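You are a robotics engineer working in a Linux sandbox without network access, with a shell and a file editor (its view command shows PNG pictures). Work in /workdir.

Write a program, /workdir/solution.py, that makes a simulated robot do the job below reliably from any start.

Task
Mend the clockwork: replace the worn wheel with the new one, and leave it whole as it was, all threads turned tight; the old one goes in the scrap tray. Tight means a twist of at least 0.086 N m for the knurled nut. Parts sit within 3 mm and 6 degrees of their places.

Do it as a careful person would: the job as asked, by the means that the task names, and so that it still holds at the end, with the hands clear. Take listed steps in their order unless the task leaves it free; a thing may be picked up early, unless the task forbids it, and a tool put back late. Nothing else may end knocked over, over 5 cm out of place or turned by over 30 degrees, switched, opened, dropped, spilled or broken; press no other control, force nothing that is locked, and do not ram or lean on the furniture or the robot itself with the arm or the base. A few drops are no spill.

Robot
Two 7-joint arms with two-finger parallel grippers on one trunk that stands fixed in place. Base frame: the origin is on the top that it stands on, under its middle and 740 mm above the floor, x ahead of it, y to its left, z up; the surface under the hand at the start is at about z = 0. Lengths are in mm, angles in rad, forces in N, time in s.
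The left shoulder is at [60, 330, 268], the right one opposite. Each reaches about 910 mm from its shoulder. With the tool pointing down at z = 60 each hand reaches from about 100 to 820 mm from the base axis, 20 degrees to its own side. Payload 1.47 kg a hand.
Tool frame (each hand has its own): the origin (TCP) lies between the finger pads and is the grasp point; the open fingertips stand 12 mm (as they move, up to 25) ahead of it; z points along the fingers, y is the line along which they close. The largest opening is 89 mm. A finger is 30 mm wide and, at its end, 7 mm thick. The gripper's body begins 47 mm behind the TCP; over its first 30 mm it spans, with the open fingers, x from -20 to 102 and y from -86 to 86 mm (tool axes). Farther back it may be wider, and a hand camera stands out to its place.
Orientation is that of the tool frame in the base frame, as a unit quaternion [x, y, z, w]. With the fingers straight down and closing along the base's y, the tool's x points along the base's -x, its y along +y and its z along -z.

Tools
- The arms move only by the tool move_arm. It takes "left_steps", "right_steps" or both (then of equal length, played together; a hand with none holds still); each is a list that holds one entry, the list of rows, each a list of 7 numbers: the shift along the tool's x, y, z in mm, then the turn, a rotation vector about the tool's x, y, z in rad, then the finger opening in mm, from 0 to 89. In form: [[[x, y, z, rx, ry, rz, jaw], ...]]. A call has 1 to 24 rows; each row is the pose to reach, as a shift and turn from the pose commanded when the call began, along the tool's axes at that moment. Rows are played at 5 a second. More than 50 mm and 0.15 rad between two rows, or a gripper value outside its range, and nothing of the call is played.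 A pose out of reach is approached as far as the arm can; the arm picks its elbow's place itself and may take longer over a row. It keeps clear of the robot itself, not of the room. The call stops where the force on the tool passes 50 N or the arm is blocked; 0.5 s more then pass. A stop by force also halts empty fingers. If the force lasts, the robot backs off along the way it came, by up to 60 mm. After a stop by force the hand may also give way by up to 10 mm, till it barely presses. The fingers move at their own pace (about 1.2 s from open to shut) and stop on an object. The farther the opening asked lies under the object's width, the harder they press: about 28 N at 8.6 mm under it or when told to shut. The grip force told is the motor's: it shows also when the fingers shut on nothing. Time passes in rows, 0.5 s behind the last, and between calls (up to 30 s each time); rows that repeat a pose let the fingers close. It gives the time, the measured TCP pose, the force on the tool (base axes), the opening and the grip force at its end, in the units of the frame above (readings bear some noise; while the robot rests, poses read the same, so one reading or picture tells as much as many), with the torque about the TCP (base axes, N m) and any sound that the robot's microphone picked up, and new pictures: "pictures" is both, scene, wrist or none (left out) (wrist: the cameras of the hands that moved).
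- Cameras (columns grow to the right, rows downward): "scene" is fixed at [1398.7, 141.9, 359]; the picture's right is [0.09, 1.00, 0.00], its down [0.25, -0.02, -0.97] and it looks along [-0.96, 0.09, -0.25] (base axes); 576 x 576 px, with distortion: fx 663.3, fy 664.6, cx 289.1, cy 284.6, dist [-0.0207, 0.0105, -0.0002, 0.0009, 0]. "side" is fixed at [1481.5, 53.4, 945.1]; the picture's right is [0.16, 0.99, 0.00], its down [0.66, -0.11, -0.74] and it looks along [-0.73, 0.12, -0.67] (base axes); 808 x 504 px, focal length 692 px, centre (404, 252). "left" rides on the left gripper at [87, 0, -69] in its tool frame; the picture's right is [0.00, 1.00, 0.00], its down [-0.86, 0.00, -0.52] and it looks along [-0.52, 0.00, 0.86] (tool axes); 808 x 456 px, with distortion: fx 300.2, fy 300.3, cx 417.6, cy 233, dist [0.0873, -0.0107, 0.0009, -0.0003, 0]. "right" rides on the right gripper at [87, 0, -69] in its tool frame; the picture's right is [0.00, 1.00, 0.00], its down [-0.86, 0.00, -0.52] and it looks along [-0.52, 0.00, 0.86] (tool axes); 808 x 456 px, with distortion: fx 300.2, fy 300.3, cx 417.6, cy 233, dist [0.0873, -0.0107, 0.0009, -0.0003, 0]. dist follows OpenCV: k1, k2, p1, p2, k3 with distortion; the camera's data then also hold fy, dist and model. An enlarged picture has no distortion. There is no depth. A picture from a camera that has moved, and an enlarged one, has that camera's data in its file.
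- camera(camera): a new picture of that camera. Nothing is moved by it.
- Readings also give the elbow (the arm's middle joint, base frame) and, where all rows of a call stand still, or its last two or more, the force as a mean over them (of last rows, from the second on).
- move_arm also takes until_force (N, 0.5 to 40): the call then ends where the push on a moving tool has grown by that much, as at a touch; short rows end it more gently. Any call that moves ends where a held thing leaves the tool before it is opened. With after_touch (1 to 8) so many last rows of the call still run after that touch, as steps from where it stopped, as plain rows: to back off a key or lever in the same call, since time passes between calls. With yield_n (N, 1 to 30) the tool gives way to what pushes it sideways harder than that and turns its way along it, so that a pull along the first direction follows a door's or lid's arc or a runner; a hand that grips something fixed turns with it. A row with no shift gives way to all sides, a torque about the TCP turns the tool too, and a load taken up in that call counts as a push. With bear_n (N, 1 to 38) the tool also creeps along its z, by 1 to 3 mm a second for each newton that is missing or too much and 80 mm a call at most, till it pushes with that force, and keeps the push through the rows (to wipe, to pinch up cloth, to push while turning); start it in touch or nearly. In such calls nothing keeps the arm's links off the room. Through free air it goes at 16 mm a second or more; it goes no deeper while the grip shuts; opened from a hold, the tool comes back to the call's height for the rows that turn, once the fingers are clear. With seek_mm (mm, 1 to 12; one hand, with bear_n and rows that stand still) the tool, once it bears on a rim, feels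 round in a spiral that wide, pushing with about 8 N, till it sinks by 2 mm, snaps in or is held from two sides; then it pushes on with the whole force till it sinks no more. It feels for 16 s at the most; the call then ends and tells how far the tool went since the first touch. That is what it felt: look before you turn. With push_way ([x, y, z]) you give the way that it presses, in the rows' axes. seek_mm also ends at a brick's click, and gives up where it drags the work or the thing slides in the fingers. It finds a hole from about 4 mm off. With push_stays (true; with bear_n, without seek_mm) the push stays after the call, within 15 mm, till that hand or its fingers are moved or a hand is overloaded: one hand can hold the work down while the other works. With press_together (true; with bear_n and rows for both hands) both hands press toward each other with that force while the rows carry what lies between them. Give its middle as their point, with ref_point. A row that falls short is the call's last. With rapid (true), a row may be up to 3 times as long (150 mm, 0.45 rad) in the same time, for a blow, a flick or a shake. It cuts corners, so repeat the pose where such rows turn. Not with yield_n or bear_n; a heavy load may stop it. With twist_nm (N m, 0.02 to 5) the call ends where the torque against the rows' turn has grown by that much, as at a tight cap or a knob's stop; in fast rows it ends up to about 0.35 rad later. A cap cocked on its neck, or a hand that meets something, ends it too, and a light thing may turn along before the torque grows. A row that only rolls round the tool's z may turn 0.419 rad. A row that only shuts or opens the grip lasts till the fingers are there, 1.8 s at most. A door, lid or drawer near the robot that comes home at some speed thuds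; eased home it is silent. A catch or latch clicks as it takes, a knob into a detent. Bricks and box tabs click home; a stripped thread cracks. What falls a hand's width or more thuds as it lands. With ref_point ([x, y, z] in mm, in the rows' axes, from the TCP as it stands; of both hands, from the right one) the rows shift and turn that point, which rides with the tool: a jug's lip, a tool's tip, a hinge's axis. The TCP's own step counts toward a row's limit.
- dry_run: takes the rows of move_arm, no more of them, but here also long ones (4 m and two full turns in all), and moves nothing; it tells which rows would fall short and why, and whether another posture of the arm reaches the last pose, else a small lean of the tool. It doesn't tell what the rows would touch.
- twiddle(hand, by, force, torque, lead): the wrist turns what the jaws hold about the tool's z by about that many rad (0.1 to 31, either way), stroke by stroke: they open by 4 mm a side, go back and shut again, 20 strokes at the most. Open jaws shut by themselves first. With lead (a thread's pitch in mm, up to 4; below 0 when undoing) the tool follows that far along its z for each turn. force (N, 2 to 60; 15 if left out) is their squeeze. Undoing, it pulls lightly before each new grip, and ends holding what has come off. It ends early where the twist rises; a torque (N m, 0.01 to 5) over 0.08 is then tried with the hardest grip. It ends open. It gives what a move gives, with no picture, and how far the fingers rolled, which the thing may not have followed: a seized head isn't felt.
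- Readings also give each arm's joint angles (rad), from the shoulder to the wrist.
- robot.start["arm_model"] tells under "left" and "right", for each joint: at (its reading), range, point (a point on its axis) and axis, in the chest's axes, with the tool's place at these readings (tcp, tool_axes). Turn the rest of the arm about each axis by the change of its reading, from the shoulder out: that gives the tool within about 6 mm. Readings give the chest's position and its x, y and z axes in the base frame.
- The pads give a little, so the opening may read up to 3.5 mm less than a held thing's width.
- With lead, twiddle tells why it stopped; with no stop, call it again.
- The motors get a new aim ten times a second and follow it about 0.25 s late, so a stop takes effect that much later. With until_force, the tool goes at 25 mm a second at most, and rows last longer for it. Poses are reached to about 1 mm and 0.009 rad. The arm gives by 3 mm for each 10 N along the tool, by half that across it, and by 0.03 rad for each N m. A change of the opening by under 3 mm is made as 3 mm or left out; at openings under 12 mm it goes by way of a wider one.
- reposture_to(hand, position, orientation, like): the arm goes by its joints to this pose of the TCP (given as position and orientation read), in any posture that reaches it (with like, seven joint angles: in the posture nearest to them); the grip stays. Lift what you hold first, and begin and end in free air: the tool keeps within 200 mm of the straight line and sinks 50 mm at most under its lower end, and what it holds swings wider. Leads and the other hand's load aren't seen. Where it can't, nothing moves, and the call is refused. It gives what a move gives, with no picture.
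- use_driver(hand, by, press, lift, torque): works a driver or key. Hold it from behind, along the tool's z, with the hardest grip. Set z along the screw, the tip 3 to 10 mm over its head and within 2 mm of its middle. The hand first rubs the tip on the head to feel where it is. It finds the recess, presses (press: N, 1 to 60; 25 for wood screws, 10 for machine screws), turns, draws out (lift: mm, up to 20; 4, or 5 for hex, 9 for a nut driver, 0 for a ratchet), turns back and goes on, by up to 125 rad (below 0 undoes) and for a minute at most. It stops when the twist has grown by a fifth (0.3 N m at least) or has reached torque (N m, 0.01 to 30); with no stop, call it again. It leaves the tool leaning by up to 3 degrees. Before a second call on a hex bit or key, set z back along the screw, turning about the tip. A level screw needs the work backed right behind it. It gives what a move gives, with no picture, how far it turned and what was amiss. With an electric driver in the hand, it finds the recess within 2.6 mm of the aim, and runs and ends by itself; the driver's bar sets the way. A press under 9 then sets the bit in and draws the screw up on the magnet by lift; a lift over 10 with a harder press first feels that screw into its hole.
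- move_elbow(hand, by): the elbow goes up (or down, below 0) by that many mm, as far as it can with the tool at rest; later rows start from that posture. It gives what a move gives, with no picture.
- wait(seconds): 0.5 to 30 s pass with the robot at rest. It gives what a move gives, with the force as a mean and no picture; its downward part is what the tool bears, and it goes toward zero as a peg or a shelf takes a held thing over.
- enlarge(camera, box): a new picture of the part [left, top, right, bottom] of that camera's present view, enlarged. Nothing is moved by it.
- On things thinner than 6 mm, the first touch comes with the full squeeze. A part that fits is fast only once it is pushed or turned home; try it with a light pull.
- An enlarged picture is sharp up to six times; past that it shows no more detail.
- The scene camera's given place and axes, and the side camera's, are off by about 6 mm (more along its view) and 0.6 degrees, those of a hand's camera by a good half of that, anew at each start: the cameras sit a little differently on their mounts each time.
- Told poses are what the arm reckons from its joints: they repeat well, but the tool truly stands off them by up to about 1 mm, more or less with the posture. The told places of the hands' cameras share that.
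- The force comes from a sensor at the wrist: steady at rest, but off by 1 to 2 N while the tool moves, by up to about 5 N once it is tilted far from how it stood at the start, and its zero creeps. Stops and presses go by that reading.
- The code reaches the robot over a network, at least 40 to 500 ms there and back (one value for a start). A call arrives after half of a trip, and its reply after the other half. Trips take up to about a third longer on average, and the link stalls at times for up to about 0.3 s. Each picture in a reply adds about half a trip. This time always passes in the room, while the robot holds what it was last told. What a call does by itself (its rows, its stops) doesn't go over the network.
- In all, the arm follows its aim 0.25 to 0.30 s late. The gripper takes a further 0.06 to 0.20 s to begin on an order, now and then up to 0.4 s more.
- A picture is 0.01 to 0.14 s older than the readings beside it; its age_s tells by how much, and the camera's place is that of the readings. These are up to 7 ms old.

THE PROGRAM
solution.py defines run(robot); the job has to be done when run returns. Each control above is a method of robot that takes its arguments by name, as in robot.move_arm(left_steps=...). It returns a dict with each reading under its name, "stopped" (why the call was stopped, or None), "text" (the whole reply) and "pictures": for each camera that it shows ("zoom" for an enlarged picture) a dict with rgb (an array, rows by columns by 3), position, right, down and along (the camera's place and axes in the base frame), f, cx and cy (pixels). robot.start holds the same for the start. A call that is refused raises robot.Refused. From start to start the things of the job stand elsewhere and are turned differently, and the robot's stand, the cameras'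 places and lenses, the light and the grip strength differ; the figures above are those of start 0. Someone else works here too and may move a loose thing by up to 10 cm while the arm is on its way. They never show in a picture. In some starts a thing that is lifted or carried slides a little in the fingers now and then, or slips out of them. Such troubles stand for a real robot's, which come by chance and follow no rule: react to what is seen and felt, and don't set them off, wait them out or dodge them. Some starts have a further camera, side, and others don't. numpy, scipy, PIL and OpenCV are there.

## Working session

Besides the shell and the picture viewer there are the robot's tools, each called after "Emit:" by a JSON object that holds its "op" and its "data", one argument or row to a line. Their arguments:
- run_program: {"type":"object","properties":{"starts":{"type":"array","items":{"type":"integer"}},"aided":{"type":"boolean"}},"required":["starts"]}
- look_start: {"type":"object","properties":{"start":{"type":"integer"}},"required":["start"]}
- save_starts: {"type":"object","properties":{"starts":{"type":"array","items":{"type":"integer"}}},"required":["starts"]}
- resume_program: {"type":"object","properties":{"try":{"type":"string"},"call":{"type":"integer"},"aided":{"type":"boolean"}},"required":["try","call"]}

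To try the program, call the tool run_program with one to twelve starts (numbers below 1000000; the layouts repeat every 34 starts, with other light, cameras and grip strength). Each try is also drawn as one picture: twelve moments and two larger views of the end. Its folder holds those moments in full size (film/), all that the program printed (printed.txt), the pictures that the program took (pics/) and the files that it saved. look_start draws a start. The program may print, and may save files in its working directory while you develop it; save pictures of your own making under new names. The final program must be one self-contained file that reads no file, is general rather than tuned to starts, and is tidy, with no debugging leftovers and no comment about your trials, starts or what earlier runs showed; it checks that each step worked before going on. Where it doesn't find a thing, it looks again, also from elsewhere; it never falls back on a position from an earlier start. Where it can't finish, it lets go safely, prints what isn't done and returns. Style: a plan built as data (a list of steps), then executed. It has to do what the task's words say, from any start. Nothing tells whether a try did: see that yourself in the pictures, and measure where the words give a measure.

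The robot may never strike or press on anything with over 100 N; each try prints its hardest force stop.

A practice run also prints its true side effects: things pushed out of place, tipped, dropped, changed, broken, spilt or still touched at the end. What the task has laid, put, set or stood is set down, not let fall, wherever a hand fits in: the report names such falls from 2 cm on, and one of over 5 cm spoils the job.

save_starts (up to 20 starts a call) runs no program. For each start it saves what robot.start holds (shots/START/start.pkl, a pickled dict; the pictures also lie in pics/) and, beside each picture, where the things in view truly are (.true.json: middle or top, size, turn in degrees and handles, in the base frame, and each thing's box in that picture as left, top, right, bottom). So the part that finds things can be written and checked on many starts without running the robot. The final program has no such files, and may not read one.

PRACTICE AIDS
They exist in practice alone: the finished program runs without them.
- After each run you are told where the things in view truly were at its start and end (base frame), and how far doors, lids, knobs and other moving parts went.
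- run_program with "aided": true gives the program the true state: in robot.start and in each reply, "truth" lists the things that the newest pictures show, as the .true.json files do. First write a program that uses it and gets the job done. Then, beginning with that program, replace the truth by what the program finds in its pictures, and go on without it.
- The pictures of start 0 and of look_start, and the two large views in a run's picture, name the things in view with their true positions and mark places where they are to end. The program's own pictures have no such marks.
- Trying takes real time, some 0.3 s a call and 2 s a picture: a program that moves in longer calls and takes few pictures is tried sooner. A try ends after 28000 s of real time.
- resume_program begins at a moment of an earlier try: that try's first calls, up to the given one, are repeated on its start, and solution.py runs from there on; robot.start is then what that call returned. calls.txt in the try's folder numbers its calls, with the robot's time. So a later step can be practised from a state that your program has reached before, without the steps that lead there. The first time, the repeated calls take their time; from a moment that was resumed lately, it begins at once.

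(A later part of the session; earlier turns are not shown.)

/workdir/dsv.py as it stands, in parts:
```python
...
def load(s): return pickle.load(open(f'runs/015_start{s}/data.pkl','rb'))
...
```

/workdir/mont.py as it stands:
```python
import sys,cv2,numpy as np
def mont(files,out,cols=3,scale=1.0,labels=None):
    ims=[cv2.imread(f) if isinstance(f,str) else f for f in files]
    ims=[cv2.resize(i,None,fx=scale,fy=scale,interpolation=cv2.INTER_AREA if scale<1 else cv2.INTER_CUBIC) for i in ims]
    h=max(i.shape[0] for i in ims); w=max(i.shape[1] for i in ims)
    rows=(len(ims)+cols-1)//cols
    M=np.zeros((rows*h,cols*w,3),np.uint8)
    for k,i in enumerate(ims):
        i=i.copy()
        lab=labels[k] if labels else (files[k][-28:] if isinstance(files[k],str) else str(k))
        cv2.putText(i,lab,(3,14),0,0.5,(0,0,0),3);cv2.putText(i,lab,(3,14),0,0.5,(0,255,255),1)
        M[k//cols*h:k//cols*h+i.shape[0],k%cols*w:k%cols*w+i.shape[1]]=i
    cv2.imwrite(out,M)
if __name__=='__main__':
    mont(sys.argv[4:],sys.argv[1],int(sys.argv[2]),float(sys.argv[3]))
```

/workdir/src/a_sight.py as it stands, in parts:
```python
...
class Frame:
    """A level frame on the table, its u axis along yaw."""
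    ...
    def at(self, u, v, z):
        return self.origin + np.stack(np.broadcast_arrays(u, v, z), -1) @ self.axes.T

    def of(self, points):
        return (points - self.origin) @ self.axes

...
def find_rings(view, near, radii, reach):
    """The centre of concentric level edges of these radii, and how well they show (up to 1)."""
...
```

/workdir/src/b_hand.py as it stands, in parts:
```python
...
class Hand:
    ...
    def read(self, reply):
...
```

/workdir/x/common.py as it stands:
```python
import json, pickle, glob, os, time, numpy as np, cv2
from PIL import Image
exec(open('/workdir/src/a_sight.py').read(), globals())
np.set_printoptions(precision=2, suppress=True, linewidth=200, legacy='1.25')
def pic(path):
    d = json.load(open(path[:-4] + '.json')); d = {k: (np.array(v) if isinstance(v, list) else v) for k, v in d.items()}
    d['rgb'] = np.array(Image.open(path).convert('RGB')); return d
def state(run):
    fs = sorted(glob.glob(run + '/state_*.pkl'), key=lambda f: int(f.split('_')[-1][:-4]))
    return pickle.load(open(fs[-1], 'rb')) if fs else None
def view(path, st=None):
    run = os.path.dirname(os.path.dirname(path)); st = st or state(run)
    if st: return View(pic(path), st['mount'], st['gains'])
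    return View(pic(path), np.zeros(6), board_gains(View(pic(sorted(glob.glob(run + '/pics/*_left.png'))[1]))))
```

View /tmp/m1.png

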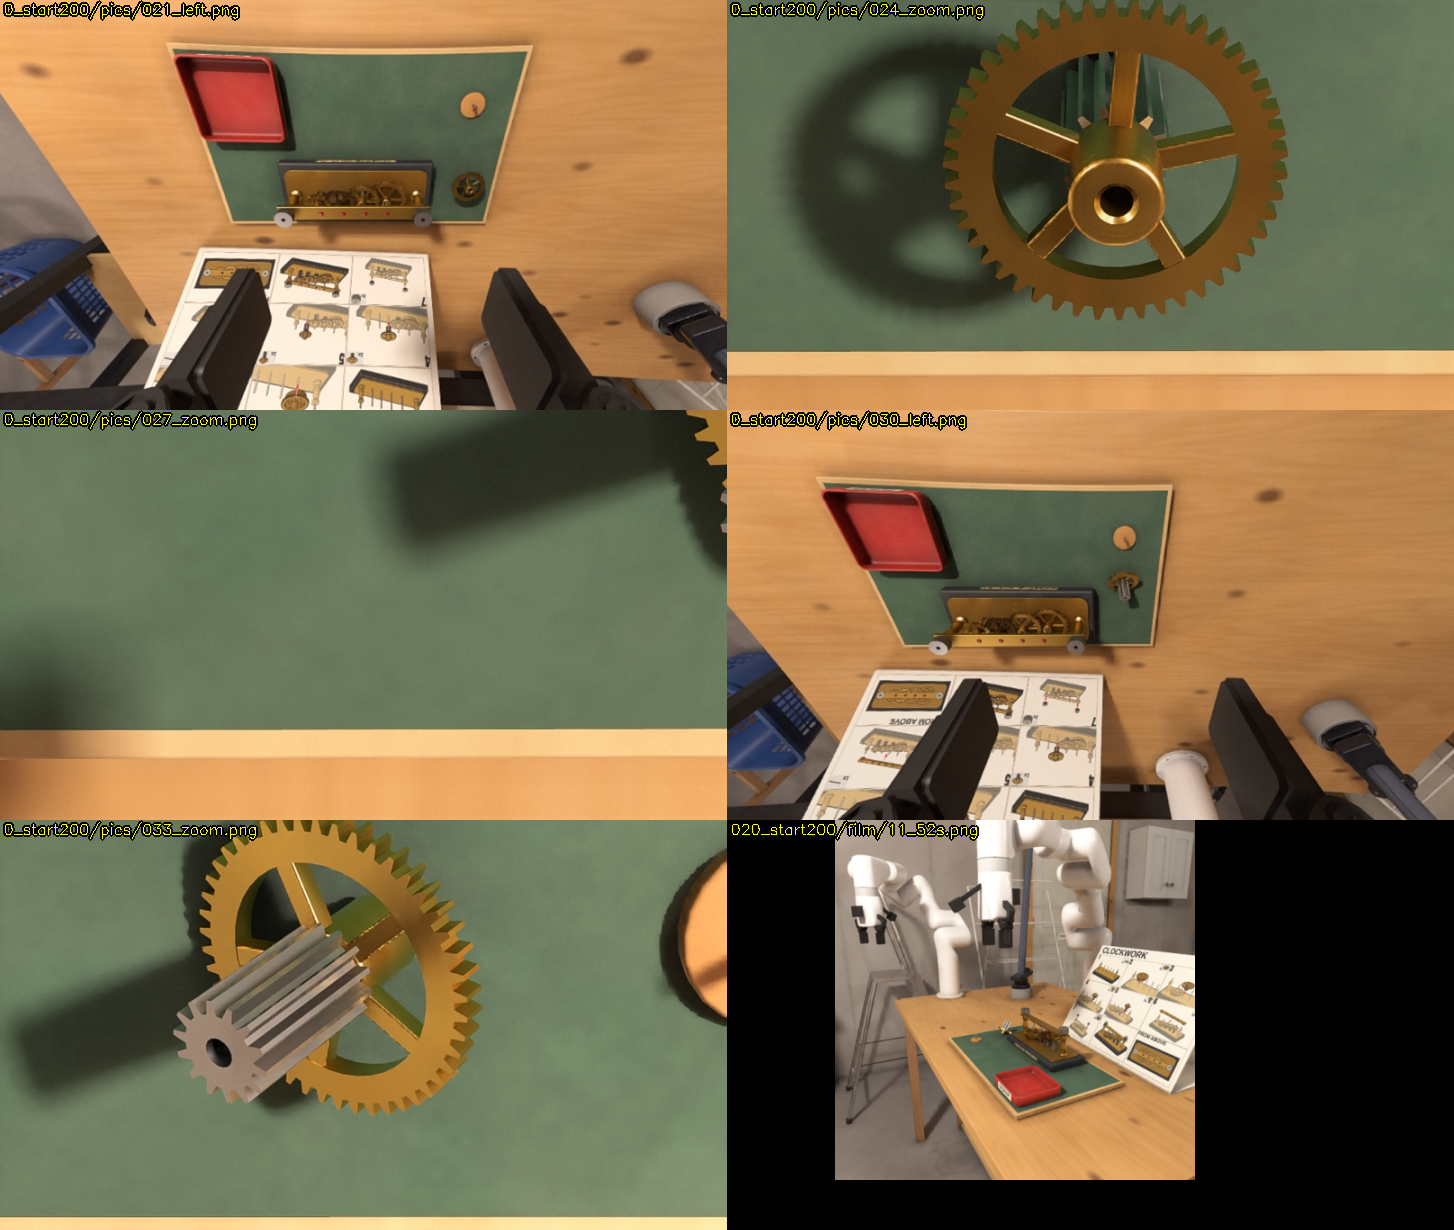

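```bash
cd /workdir && cat > x/t10.py <<'EOF'
exec(open('/workdir/x/common.py').read()); exec(open('/workdir/src/b_hand.py').read())
import types
S = {}
for f in sorted(glob.glob('shots/*/start.pkl'), key=lambda f: int(f.split('/')[1])):
    n = int(f.split('/')[1]); st = pickle.load(open(f, 'rb'))
    tj = glob.glob('shots/%d/pics/*scene.true.json' % n)
    T = json.load(open(tj[0]))
    if n == 0: print(json.dumps(T)[:2500])
EOF
python3 x/t10.py; grep -h " lower " runs/020_start20[1357]/log.txt | cut -c1-90 | head -40
```

```text
{"time_s": 0.0, "things": [{"name": "barrel wheel", "centre": [573.0, 212.0, 50.0], "size": [57.0, 57.0, 27.0], "yaw": 45.0, "tilt": 0, "foot_top_z": [36.0, 63.0], "box": [263, 336, 302, 363]}, {"name": "six spoke wheel", "centre": [598.0, 238.0, 53.0], "size": [51.0, 51.0, 34.0], "yaw": 45.0, "tilt": 0, "foot_top_z": [36.0, 70.0], "box": [287, 337, 323, 366]}, {"name": "escape wheel", "centre": [643.0, 282.0, 60.0], "size": [37.0, 37.0, 48.0], "yaw": 45.0, "tilt": 0, "foot_top_z": [36.0, 84.0], "box": [332, 340, 364, 378]}, {"name": "new wheel", "centre": [518.0, -35.0, 21.0], "size": [45.0, 45.0, 41.0], "yaw": -85.0, "tilt": 0, "foot_top_z": [0.0, 41.0], "box": [85, 343, 122, 374]}, {"name": "movement bridge", "centre": [605.0, 244.0, 85.0], "size": [208.0, 20.0, 11.0], "yaw": 45.0, "tilt": 0, "foot_top_z": [79.0, 90.0], "box": [247, 310, 388, 353]}, {"name": "knurled nut", "centre": [539.0, 179.0, 98.0], "size": [24.0, 24.0, 16.0], "yaw": 45.0, "tilt": 0, "foot_top_z": [90.0, 106.0], "box": [250, 298, 268, 313]}, {"name": "knurled nut", "centre": [670.0, 309.0, 98.0], "size": [24.0, 24.0, 16.0], "yaw": 45.0, "tilt": 0, "foot_top_z": [90.0, 106.0], "box": [365, 325, 386, 343]}, {"name": "worn wheel", "centre": [621.0, 261.0, 57.0], "size":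 [45.0, 45.0, 41.0], "yaw": 45.0, "tilt": 0, "foot_top_z": [36.0, 77.0], "box": [309, 338, 342, 372]}, {"name": "scrap tray", "top": [803.0, 258.0, 16.0], "size": [100.0, 90.0], "yaw": 45.0}, {"name": "clock leaflet", "centre": [479.0, 473.0, 133.0], "size": [420.0, 193.0, 265.0], "yaw": 34.0, "tilt": 0, "foot_top_z": [0.0, 265.0], "box": [315, 164, 583, 419]}, {"name": "clockwork", "centre": [605.0, 244.0, 55.0], "size": [230.0, 100.0, 85.0], "yaw": 45.0, "tilt": 0, "foot_top_z": [12.0, 97.0], "box": [223, 320, 409, 418]}, {"name": "green project board", "centre": [647.0, 202.0, 16.0], "size": [440.0, 260.0, 31.0], "yaw": 45.0, "tilt": 0, "foot_top_z": [0.0, 31.0], "box": [87, 334, 497, 520]}]}
  74  172.7  lower near nut [ -91.6  -101.23   12.  ] p [539.8 107.4  40.7] e [0.23 0.12 0
 128  310.2  lower far nut [  67.83 -101.16   12.  ] p [654.5 220.7  40.1] e [ 0.7  -0.01 
 148  347.4  lower bridge [-264.03  -28.61    0.  ] p [367.6  36.8  29.3] e [ 0.3  -0.22 -
 172  389.0  lower escape wheel [  34.   -101.14   12.  ] p [629.  196.5  74.2] e [0.25 0.
 196  430.8  lower worn wheel [ 142.36 -121.86   16.  ] p [721.9 257.5  71.4] e [ 0.58 -0.
  74  153.8  lower near nut [ -91.86 -101.32   12.  ] p [541.  108.7  39.7] e [0.34 0.08 0
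 128  273.7  lower far nut [  68.26 -101.03   12.  ] p [654.2 220.5  40.5] e [0.2  0.17 0.
 148  306.6  lower bridge [-303.99  -28.59    0.  ] p [338.3  10.1  29.3] e [ 0.46 -0.49  
 187  361.9  lower escape wheel [  34.09 -100.88   12.  ] p [629.2 196.1  74.4] e [0.66 0.
 219  408.7  lower worn wheel [ 142.4  -122.93   16.  ] p [722.5 256.6  70.9] e [ 0.29 -0.
  74  152.7  lower near nut [ -81.96 -101.48   12.  ] p [547.8 114.6  40.5] e [0.19 0.07 0
 128  275.3  lower far nut [ -29.77 -101.03   12.  ] p [584.1 152.2  40. ] e [0.12 0.39 0.
 148  307.2  lower bridge [-264.03  -28.52    0.  ] p [366.8  36.9  29.2] e [-0.03  0.59  
 172  345.5  lower escape wheel [-249.75 -175.44    0.  ] p [481.4 -57.2  62.4] e [ 1.11 -
 197  381.8  lower worn wheel [  54.51 -126.46   16.  ] p [661.2 192.1  71. ] e [ 0.19 -0.
  74  160.7  lower near nut [ -91.89 -101.29   12.  ] p [470.4 108.5  41. ] e [0.33 0.23 0
 128  287.4  lower far nut [  68.14 -100.99   12.  ] p [583.4 221.3  40.6] e [ 0.58 -0.27 
 149  322.5  lower bridge [-276.1   -29.02    0.  ] p [287.9  28.4  28.7] e [-0.24 -0.67 -
 174  361.9  lower escape wheel [  36.01 -100.72   12.  ] p [560.1 197.8  74.3] e [ 0.85 -
 198  400.8  lower worn wheel [ 142.43 -122.95   16.  ] p [652.  258.1  71. ] e [ 0.92 -0.
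```

```bash
cd /workdir && cat > x/t10.py <<'EOF'
exec(open('/workdir/x/common.py').read()); exec(open('/workdir/src/b_hand.py').read())
import types
for f in sorted(glob.glob('shots/*/start.pkl'), key=lambda f: int(f.split('/')[1])):
    n = int(f.split('/')[1])
    if n > 33: continue
    T = {}
    for tj in glob.glob('shots/%d/pics/*.true.json' % n):
        for t in json.load(open(tj))['things']: T[t['name']] = t
    c = Frame(T['clockwork']['centre'], T['clockwork']['yaw'])
    g = lambda k: np.round(c.of(np.array(T[k].get('centre', T[k].get('top'))))).astype(int).tolist() if k in T else None
    st = pickle.load(open(f, 'rb'))
    L = T['clock leaflet']
    print(n, c.origin[:2], c.yaw, 'new', g('new wheel'), 'tray', g('scrap tray'), 'board', g('green project board'), 'leaf', g('clock leaflet'), L['yaw'], np.round(st['chest position']), set(T) - {'barrel wheel','six spoke wheel','escape wheel','new wheel','movement bridge','knurled nut','worn wheel','scrap tray','clock leaflet','clockwork','green project board'})
EOF
python3 x/t10.py; python3 - <<'EOF'
import pickle
st = pickle.load(open('/workdir/shots/0/start.pkl','rb')); print(st['arm_model']['left']['range'])
EOF
```

```text
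0 [605. 244.] 45.0 new [-259, -136, 21] tray [150, -130, 16] board [0, -59, 16] leaf [73, 251, 133] 34.0 [ -0.  -0. 268.] set()
1 [534. 244.] 45.0 new [-126, -107, 33] tray [60, -135, 23] board [0, -59, 16] leaf [13, 275, 133] 56.0 [ -0.   0. 268.] set()
2 [569. 279.] 45.0 new [-196, -56, 33] tray [151, -129, 16] board [1, -60, 16] leaf [-63, 235, 133] 39.0 [  0.  -0. 268.] set()
3 [463. 244.] 45.0 new [-196, -67, 33] tray [150, -130, 23] board [1, -60, 16] leaf [81, 279, 133] 29.0 [ -0.   0. 268.] set()
4 [534. 244.] 45.0 new [-187, -124, 33] tray [150, -130, 16] board [0, -59, 16] leaf [40, 239, 133] 38.0 [  0.   0. 268.] set()
5 [569. 209.] 45.0 new [-229, -52, 21] tray [150, -130, 16] board [0, -61, 16] leaf [102, 262, 133] 46.0 [ -0.   0. 268.] set()
6 [534. 315.] 45.0 new [-174, 0, 33] tray [150, -130, 23] board [-1, -60, 16] leaf [-23, 269, 133] 44.0 [  0.   0. 268.] set()
7 [428. 279.] 45.0 new [-103, -146, 33] tray [151, -129, 16] board [0, -59, 16] leaf [89, 233, 133] 37.0 [ -0.  -0. 268.] set()
8 [534. 244.] 45.0 new [-214, -120, 33] tray [150, -130, 16] board [0, -59, 16] leaf [20, 256, 133] 51.0 [  0.  -0. 268.] set()
9 [463. 244.] 45.0 new [-151, -161, 33] tray [150, -130, 16] board [1, -60, 16] leaf [76, 249, 133] 50.0 [ -0.   0. 268.] set()
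10 [534. 244.] 45.0 new [-190, -102, 33] tray [150, -130, 23] board [0, -59, 16] leaf [4, 270, 133] 41.0 [  0.  -0. 268.] set()
11 [605. 244.] 45.0 new [-129, -118, 33] tray [150, -130, 16] board [0, -59, 16] leaf [87, 230, 133] 32.0 [  0.   0. 268.] set()
13 [569. 279.] 45.0 new [-164, 24, 33] tray [150, -130, 16] board None leaf [-7, 257, 133] 58.0 [  0.   0. 268.] set()
14 [534. 315.] 45.0 new [-248, -83, 21] tray [47, -132, 23] board [-1, -60, 16] leaf [79, 215, 133] 36.0 [  0.  -0. 268.] set()
15 [534. 244.] 45.0 new [-202, -63, 33] tray [150, -130, 23] board [0, -59, 16] leaf [60, 254, 133] 28.0 [  0.   0. 268.] set()
16 [463. 244.] 45.0 new [-94, -98, 33] tray [48, -126, 23] board [1, -60, 16] leaf [74, 222, 133] 50.0 [  0.  -0. 268.] set()
17 [534. 315.] 45.0 new [-161, -54, 33] tray [54, -124, 23] board [-1, -60, 16] leaf [-16, 238, 133] 52.0 [ -0.   0. 268.] set()
18 [605. 244.] 45.0 new [-241, -122, 21] tray [150, -130, 16] board None leaf [84, 257, 133] 58.0 [ -0.   0. 268.] set()
19 [569. 279.] 45.0 new [-242, -141, 21] tray [150, -130, 16] board [1, -60, 16] leaf [72, 245, 133] 54.0 [  0.   0. 268.] set()
20 [534. 244.] 45.0 new [-176, 1, 33] tray [150, -130, 16] board [0, -59, 16] leaf [35, 281, 133] 58.0 [  0.   0. 268.] set()
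21 [534. 315.] 45.0 new [-195, -64, 33] tray [150, -130, 16] board [-1, -60, 16] leaf [0, 216, 133] 46.0 [ -0.  -0. 268.] set()
22 [463. 244.] 45.0 new [-162, -28, 33] tray [150, -130, 16] board None leaf [-1, 187, 133] 45.0 [ -0.   0. 268.] set()
23 [534. 244.] 45.0 new [-87, -162, 33] tray [150, -130, 16] board None leaf [-100, 219, 133] 40.0 [  0.   0. 268.] set()
24 [534. 315.] 45.0 new [-166, -81, 33] tray [150, -130, 16] board [-1, -60, 16] leaf [-12, 268, 133] 36.0 [  0.  -0. 268.] set()
25 [605. 244.] 45.0 new [-190, -47, 33] tray [49, -141, 16] board None leaf [-57, 253, 133] 38.0 [ -0.  -0. 268.] set()
26 [463. 244.] 45.0 new [-216, -86, 33] tray [150, -130, 16] board [1, -60, 16] leaf [95, 264, 133] 26.0 [  0.  -0. 268.] set()
27 [534. 244.] 45.0 new [-183, -45, 33] tray [150, -130, 16] board [0, -59, 16] leaf [38, 270, 133] 48.0 [ -0.   0. 268.] set()
28 [463. 315.] 45.0 new [-214, -135, 33] tray [150, -130, 16] board [0, -61, 16] leaf [94, 275, 133] 39.0 [  0.   0. 268.] set()
29 [534. 315.] 45.0 new [-170, -55, 33] tray [150, -130, 16] board [-1, -60, 16] leaf [-5, 265, 133] 24.0 [ -0.  -0. 268.] set()
30 [605. 244.] 45.0 new [-167, -16, 33] tray [150, -130, 16] board None leaf [85, 232, 133] 42.0 [ -0.   0. 268.] set()
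31 [534. 244.] 45.0 new [-167, -49, 33] tray [150, -130, 16] board [0, -59, 16] leaf [24, 255, 133] 41.0 [ -0.  -0. 268.] set()
32 [569. 279.] 45.0 new [-123, -99, 33] tray [42, -143, 16] board None leaf [0, 233, 82] 51.0 [  0.   0. 268.] set()
33 [534. 244.] 45.0 new [-242, -167, 21] tray [150, -130, 16] board [0, -59, 16] leaf [26, 238, 133] 35.0 [  0.  -0. 268.] set()
[[-3.05433, 3.05433], [-2.02458, 2.05949], [-3.05433, 3.05433], [-0.05236, 3.15905], [-3.05433, 3.05433], [-1.65806, 3.10669], [-3.05433, 3.05433]]
```

```bash
cd /workdir && grep -n -B3 "onpin .* wheel" runs/020_start201/log.txt | cut -c1-150 | head -60; ls runs/020_start201/pics | grep -c png; grep -n "STEP" runs/020_start201/log.txt runs/020_start205/log.txt | cut -c1-100
```

```text
97- 155  359.1  clock [533.75 244.04] 44.84
98- 158  362.1    rings 0.62
99- 158  362.1   sight (array([53.29, -0.21, 84.  ]), array([-0.71, -0.21,  0.  ]), 44.8)
100: 158  362.1  onpin escape wheel (array([53.29, -0.21, 84.  ]), array([-0.71, -0.21]))
--
117- 179  401.0  clock [533.75 243.81] 44.8
118- 181  402.7    rings 0.45
119- 181  402.7   sight (array([23.6 , -0.33, 77.  ]), array([-0.4 , -0.33,  0.  ]), 44.8)
120: 181  402.7  onpin worn wheel (array([23.6 , -0.33, 77.  ]), array([-0.4 , -0.33]))
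--
162- 226  474.4  clock [533.97 243.98] 44.81
163- 228  476.2    rings 0.50
164- 228  476.2   sight (array([23.09, -0.48, 77.  ]), array([-0.51, -0.14, -0.  ]), 44.8)
165: 228  476.2  onpin new wheel (array([23.09, -0.48, 77.  ]), array([-0.51, -0.14]))
--
193- 258  518.5  clock [533.73 244.02] 44.82
194- 261  521.7    rings 0.62
195- 261  521.7   sight (array([53.2 , -0.13, 84.  ]), array([-0.09,  0.07,  0.  ]), 44.8)
196: 261  521.7  onpin escape wheel (array([53.2 , -0.13, 84.  ]), array([-0.09,  0.07]))
--
198- 264  525.3  clock [533.91 244.02] 44.86
199- 267  528.3    rings 0.61
200- 267  528.3   sight (array([52.69, -0.27, 84.  ]), array([-0.6 , -0.06,  0.  ]), 44.9)
201: 267  528.3  onpin escape wheel (array([52.69, -0.27, 84.  ]), array([-0.6 , -0.06]))
--
228- 295  569.2  clock [533.64 244.19] 44.82
229- 298  572.2    rings 0.60
230- 298  572.2   sight (array([52.94, -0.44, 84.  ]), array([-0.35, -0.23, -0.  ]), 44.8)
231: 298  572.2  onpin escape wheel (array([52.94, -0.44, 84.  ]), array([-0.35, -0.23]))
129
runs/020_start201/log.txt:1:   0    0.0 STEP find the clockwork
runs/020_start201/log.txt:2:   4   10.5 STEP calibrate the hand camera
runs/020_start201/log.txt:3:  16   29.5 STEP find the new wheel
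runs/020_start201/log.txt:9:  22   39.7 STEP unscrew the near nut
runs/020_start201/log.txt:45:  76  175.8 STEP unscrew the far nut
runs/020_start201/log.txt:81: 130  313.1 STEP lift off the bridge
runs/020_start201/log.txt:96: 150  350.6 STEP lift off the escape wheel
runs/020_start201/log.txt:116: 174  392.1 STEP put the worn wheel in the scrap tray
runs/020_start201/log.txt:136: 198  433.7 STEP fit the new wheel
runs/020_start201/log.txt:166: 228  476.2 STEP refit the escape wheel
runs/020_start201/log.txt:232: 298  572.2 STEP refit the bridge
runs/020_start201/log.txt:254: 326  613.5 STEP screw the far nut tight
runs/020_start201/log.txt:416: 557 1205.8 STEP screw the near nut tight
runs/020_start201/log.txt:696: 962 2260.1 STEP take the hand clear
runs/020_start205/log.txt:1:   0    0.0 STEP find the clockwork
runs/020_start205/log.txt:2:   4   10.0 STEP calibrate the hand camera
runs/020_start205/log.txt:3:  16   25.6 STEP find the new wheel
runs/020_start205/log.txt:9:  22   34.2 STEP unscrew the near nut
runs/020_start205/log.txt:45:  76  155.3 STEP unscrew the far nut
runs/020_start205/log.txt:81: 130  278.0 STEP lift off the bridge
runs/020_start205/log.txt:96: 150  309.8 STEP lift off the escape wheel
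runs/020_start205/log.txt:116: 174  347.9 STEP put the worn wheel in the scrap tray
runs/020_start205/log.txt:137: 199  384.4 STEP fit the new wheel
runs/020_start205/log.txt:327: 376  581.7 STEP let go
runs/020_start205/log.txt:329: 377  583.2 STEP take the hand clear
```

```bash
cd /workdir && cat > x/t11.py <<'EOF'
exec(open('/workdir/x/common.py').read())
import re
# ring scores, ring by ring, of wheels on their pins
out = []
for run in ('runs/020_start201', 'runs/020_start205', 'runs/020_start207', 'runs/020_start203', 'runs/020_start204'):
    st = state(run); clock = Frame(*st['clock'])
    for f in sorted(glob.glob(run + '/pics/*_zoom.png')):
        v = view(f, st); e = clock.of(v.eye)
        for name, u, z in (('wheel', 23.6, 77), ('esc', 53.3, 84)):
            if abs(e[0] - u - 87) < 5 and abs(e[1]) < 6 and abs(e[2] - z - 55 - 69) < 5:
                near = clock.at(u, -0.3, z)
                r = [find_rings(v, near, radii, 10) for radii in ((3.0, 6.1), (6.1,), (3.0,), (6.1, 6.5))]
                print(f[5:], name, [('%.2f' % s, np.round(clock.of(p)[:2] - (u, -0.3), 1).tolist()) for p, s in r])
                if name == 'wheel': out.append(f)
print(' '.join(out))
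EOF
python3 x/t11.py | cut -c1-900
```

```text
020_start205/pics/193_zoom.png esc [('0.59', [-0.0, 0.3]), ('0.61', [0.1, 0.3]), ('0.56', [-0.1, 0.3]), ('0.61', [0.4, 0.3])]
020_start205/pics/218_zoom.png wheel [('0.42', [-0.2, 0.4]), ('0.49', [-0.0, 0.7]), ('0.42', [-0.2, 0.3]), ('0.50', [0.1, 0.5])]
020_start205/pics/269_zoom.png wheel [('0.49', [-0.4, -0.0]), ('0.72', [-0.4, 0.1]), ('0.36', [1.2, -9.1]), ('0.65', [-0.1, 0.0])]
020_start205/pics/274_zoom.png wheel [('0.50', [-0.6, 0.1]), ('0.72', [-0.5, 0.3]), ('0.36', [1.0, -8.9]), ('0.66', [-0.2, 0.2])]
020_start205/pics/308_zoom.png wheel [('0.49', [-0.5, 0.2]), ('0.71', [-0.5, 0.3]), ('0.37', [1.0, -8.9]), ('0.65', [-0.2, 0.2])]
020_start205/pics/314_zoom.png wheel [('0.52', [-0.5, 0.3]), ('0.72', [-0.5, 0.3]), ('0.38', [0.9, -8.9]), ('0.66', [-0.2, 0.3])]
020_start205/pics/348_zoom.png wheel [('0.51', [-0.7, 0.2]), ('0.74', [-0.6, 0.3]), ('0.34', [0.7, 8.9]), ('0.67', [-0.3, 0.2])]
020_start205/pics/353_zoom.png wheel [('0.53', [-0.6, 0.4]), ('0.73', [-0.5, 0.4]), ('0.34', [-2.7, 9.3]), ('0.67', [-0.2, 0.4])]
020_start205/pics/381_zoom.png wheel [('0.51', [-0.7, -0.0]), ('0.74', [-0.6, 0.1]), ('0.33', [0.6, 8.7]), ('0.66', [-0.3, 0.1])]
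020_start205/pics/386_zoom.png wheel [('0.49', [-0.2, 0.0]), ('0.72', [-0.2, 0.1]), ('0.33', [1.0, 8.8]), ('0.65', [0.1, 0.1])]
020_start205/pics/422_zoom.png wheel [('0.54', [-0.8, 0.2]), ('0.74', [-0.8, 0.3]), ('0.35', [-0.8, 0.2]), ('0.67', [-0.5, 0.3])]
020_start207/pics/195_zoom.png esc [('0.63', [1.4, -1.4]), ('0.65', [1.5, -1.4]), ('0.60', [1.4, -1.4]), ('0.62', [1.8, -1.4])]
020_start207/pics/221_zoom.png wheel [('0.45', [1.2, -1.6]), ('0.50', [1.5, -1.4]), ('0.45', [1.2, -1.7]), ('0.52', [1.6, -1.5])]
020_start207/pics/270_zoom.png wheel [('0.51', [0.8, -1.4]), ('0.72', [0.9, -1.4]), ('0.39', [10.7, -0.4]), ('0.67', [1.2, -1.4])]
020_start207/pics/303_zoom.png esc [('0.62', [1.5, -1.2]), ('0.64', [1.7, -1.2]), ('0.59', [1.5, -1.2]), ('0.62', [1.9, -1.2])]
020_start207/pics/310_zoom.png esc [('0.61', [1.2, -1.5]), ('0.64', [1.3, -1.5]), ('0.58', [1.1, -1.5]), ('0.61', [1.6, -1.5])]
020_start207/pics/342_zoom.png esc [('0.60', [1.1, -1.4]), ('0.64', [1.1, -1.3]), ('0.57', [1.1, -1.4]), ('0.61', [1.5, -1.4])]
020_start207/pics/348_zoom.png esc [('0.61', [0.9, -1.6]), ('0.64', [1.0, -1.6]), ('0.58', [0.9, -1.6]), ('0.62', [1.3, -1.6])]
020_start207/pics/382_zoom.png esc [('0.59', [1.1, -1.4]), ('0.63', [1.1, -1.4]), ('0.57', [1.1, -1.5]), ('0.60', [1.4, -1.4])]
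020_start203/pics/208_zoom.png esc [('0.60', [-0.1, 0.3]), ('0.64', [-0.0, 0.3]), ('0.57', [-0.1, 0.3]), ('0.62', [0.2, 0.3])]
020_start203/pics/241_zoom.png wheel [('0.41', [-0.3, 0.3]), ('0.46', [-0.1, 0.5]), ('0.40', [-0.3, 0.2]), ('0.47', [0.0, 0.4])]
020_start203/pics/291_zoom.png wheel [('0.49', [-0.5, 0.0]), ('0.75', [-0.4, 0.1]), ('0.34', [0.7, 8.7]), ('0.67', [-0.2, 0.0])]
020_start203/pics/332_zoom.png wheel [('0.51', [-0.4, 0.3]), ('0.73', [-0.4, 0.4]), ('0.35', [0.8, 9.0]), ('0.65', [-0.1, 0.3])]
020_start203/pics/383_zoom.png wheel [('0.51', [0.0, -0.2]), ('0.72', [0.0, -0.1]), ('0.34', [1.2, 8.4]), ('0.64', [0.2, -0.2])]
020_start203/pics/446_zoom.png wheel [('0.49', [-0.4, -0.0]), ('0.73', [-0.3, 0.1]), ('0.36', [1.0, 8.8]), ('0.65', [-0.1, -0.0])]
020_start204/pics/194_zoom.png esc [('0.63', [0.2, 0.1]), ('0.66', [0.3, 0.1]), ('0.60', [0.2, 0.1]), ('0.62', [0.6, 0.1])]
020_start204/pics/219_zoom.png wheel [('0.43', [0.1, -0.0]), ('0.47', [0.2, 0.2]), ('0.44', [0.1, -0.1]), ('0.47', [0.4, 0.1])]
020_start204/pics/293_zoom.png wheel [('0.52', [0.2, -0.1]), ('0.69', [0.2, -0.0]), ('0.35', [0.3, -0.1]), ('0.64', [0.4, -0.1])]
020_start204/pics/298_zoom.png wheel [('0.51', [0.2, 0.1]), ('0.68', [0.2, 0.2]), ('0.33', [0.2, 0.0]), ('0.63', [0.4, 0.1])]
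020_start204/pics/327_zoom.png wheel [('0.53', [0.2, -0.4]), ('0.70', [0.2, -0.3]), ('0.39', [0.2, -0.4]), ('0.63', [0.4, -0.3])]
020_start204/pics/332_zoom.png wheel [('0.50', [0.3, -0.1]), ('0.69', [0.3, -0.0]), ('0.32', [0.3, -0.1]), ('0.62', [0.5, -0.1])]
020_start204/pics/361_zoom.png wheel [('0.51', [-0.3, 0.1]), ('0.70', [-0.3, 0.1]), ('0.35', [-0.3, 0.0]), ('0.64', [-0.1, 0.1])]
020_start204/pics/366_zoom.png wheel [('0.51', [-0.1, 0.4]), ('0.72', [-0.1, 0.5]), ('0.31', [-0.1, 0.4]), ('0.66', [0.2, 0.5])]
020_start204/pics/397_zoom.png wheel [('0.49', [0.3, 0.2]), ('0.70', [0.3, 0.2]), ('0.31', [-3.0, -0.7]), ('0.63', [0.5, 0.2])]
runs/020_start205/pics/218_zoom.png runs/020_start205/pics/269_zoom.png runs/020_start205/pics/274_zoom.png runs/020_start205/pics/308_zoom.png runs/020_start205/pics/314_zoom.png runs/020_start205/pics/348_zoom.png runs/020_start205/pics/353_zoom.png runs/020_start205/pics/381_zoom.png runs/020_start205/pics/386_zoom.png runs/020_start205/pics/422_zoom.png runs/020_start207/pics/221_zoom.png runs/020_start207/pics/270_zoom.png runs/020_start203/pics/241_zoom.png runs/020_start203/pics/291_zoom.png runs/020_start203/pics/332_zoom.png runs/020_start203/pics/383_zoom.png runs/020_start203/pics/446_zoom.png runs/020_start204/pics/219_zoom.png runs/020_start204/pics/293_zoom.png runs/020_start204/pics/298_zoom.png runs/020_start204/pics/327_zoom.png runs/020_start204/pics/332_zoom.png runs/020_start204/pics/361_zoom.png runs/020_start204/pics/366_zoom.png runs/020_start204/pics/397_zoom.png
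```

```bash
cd /workdir && python3 mont.py /tmp/m1.png 2 0.7 runs/020_start205/pics/{218,269,193}_zoom.png runs/020_start203/pics/241_zoom.png
```

```text
(no output)
```

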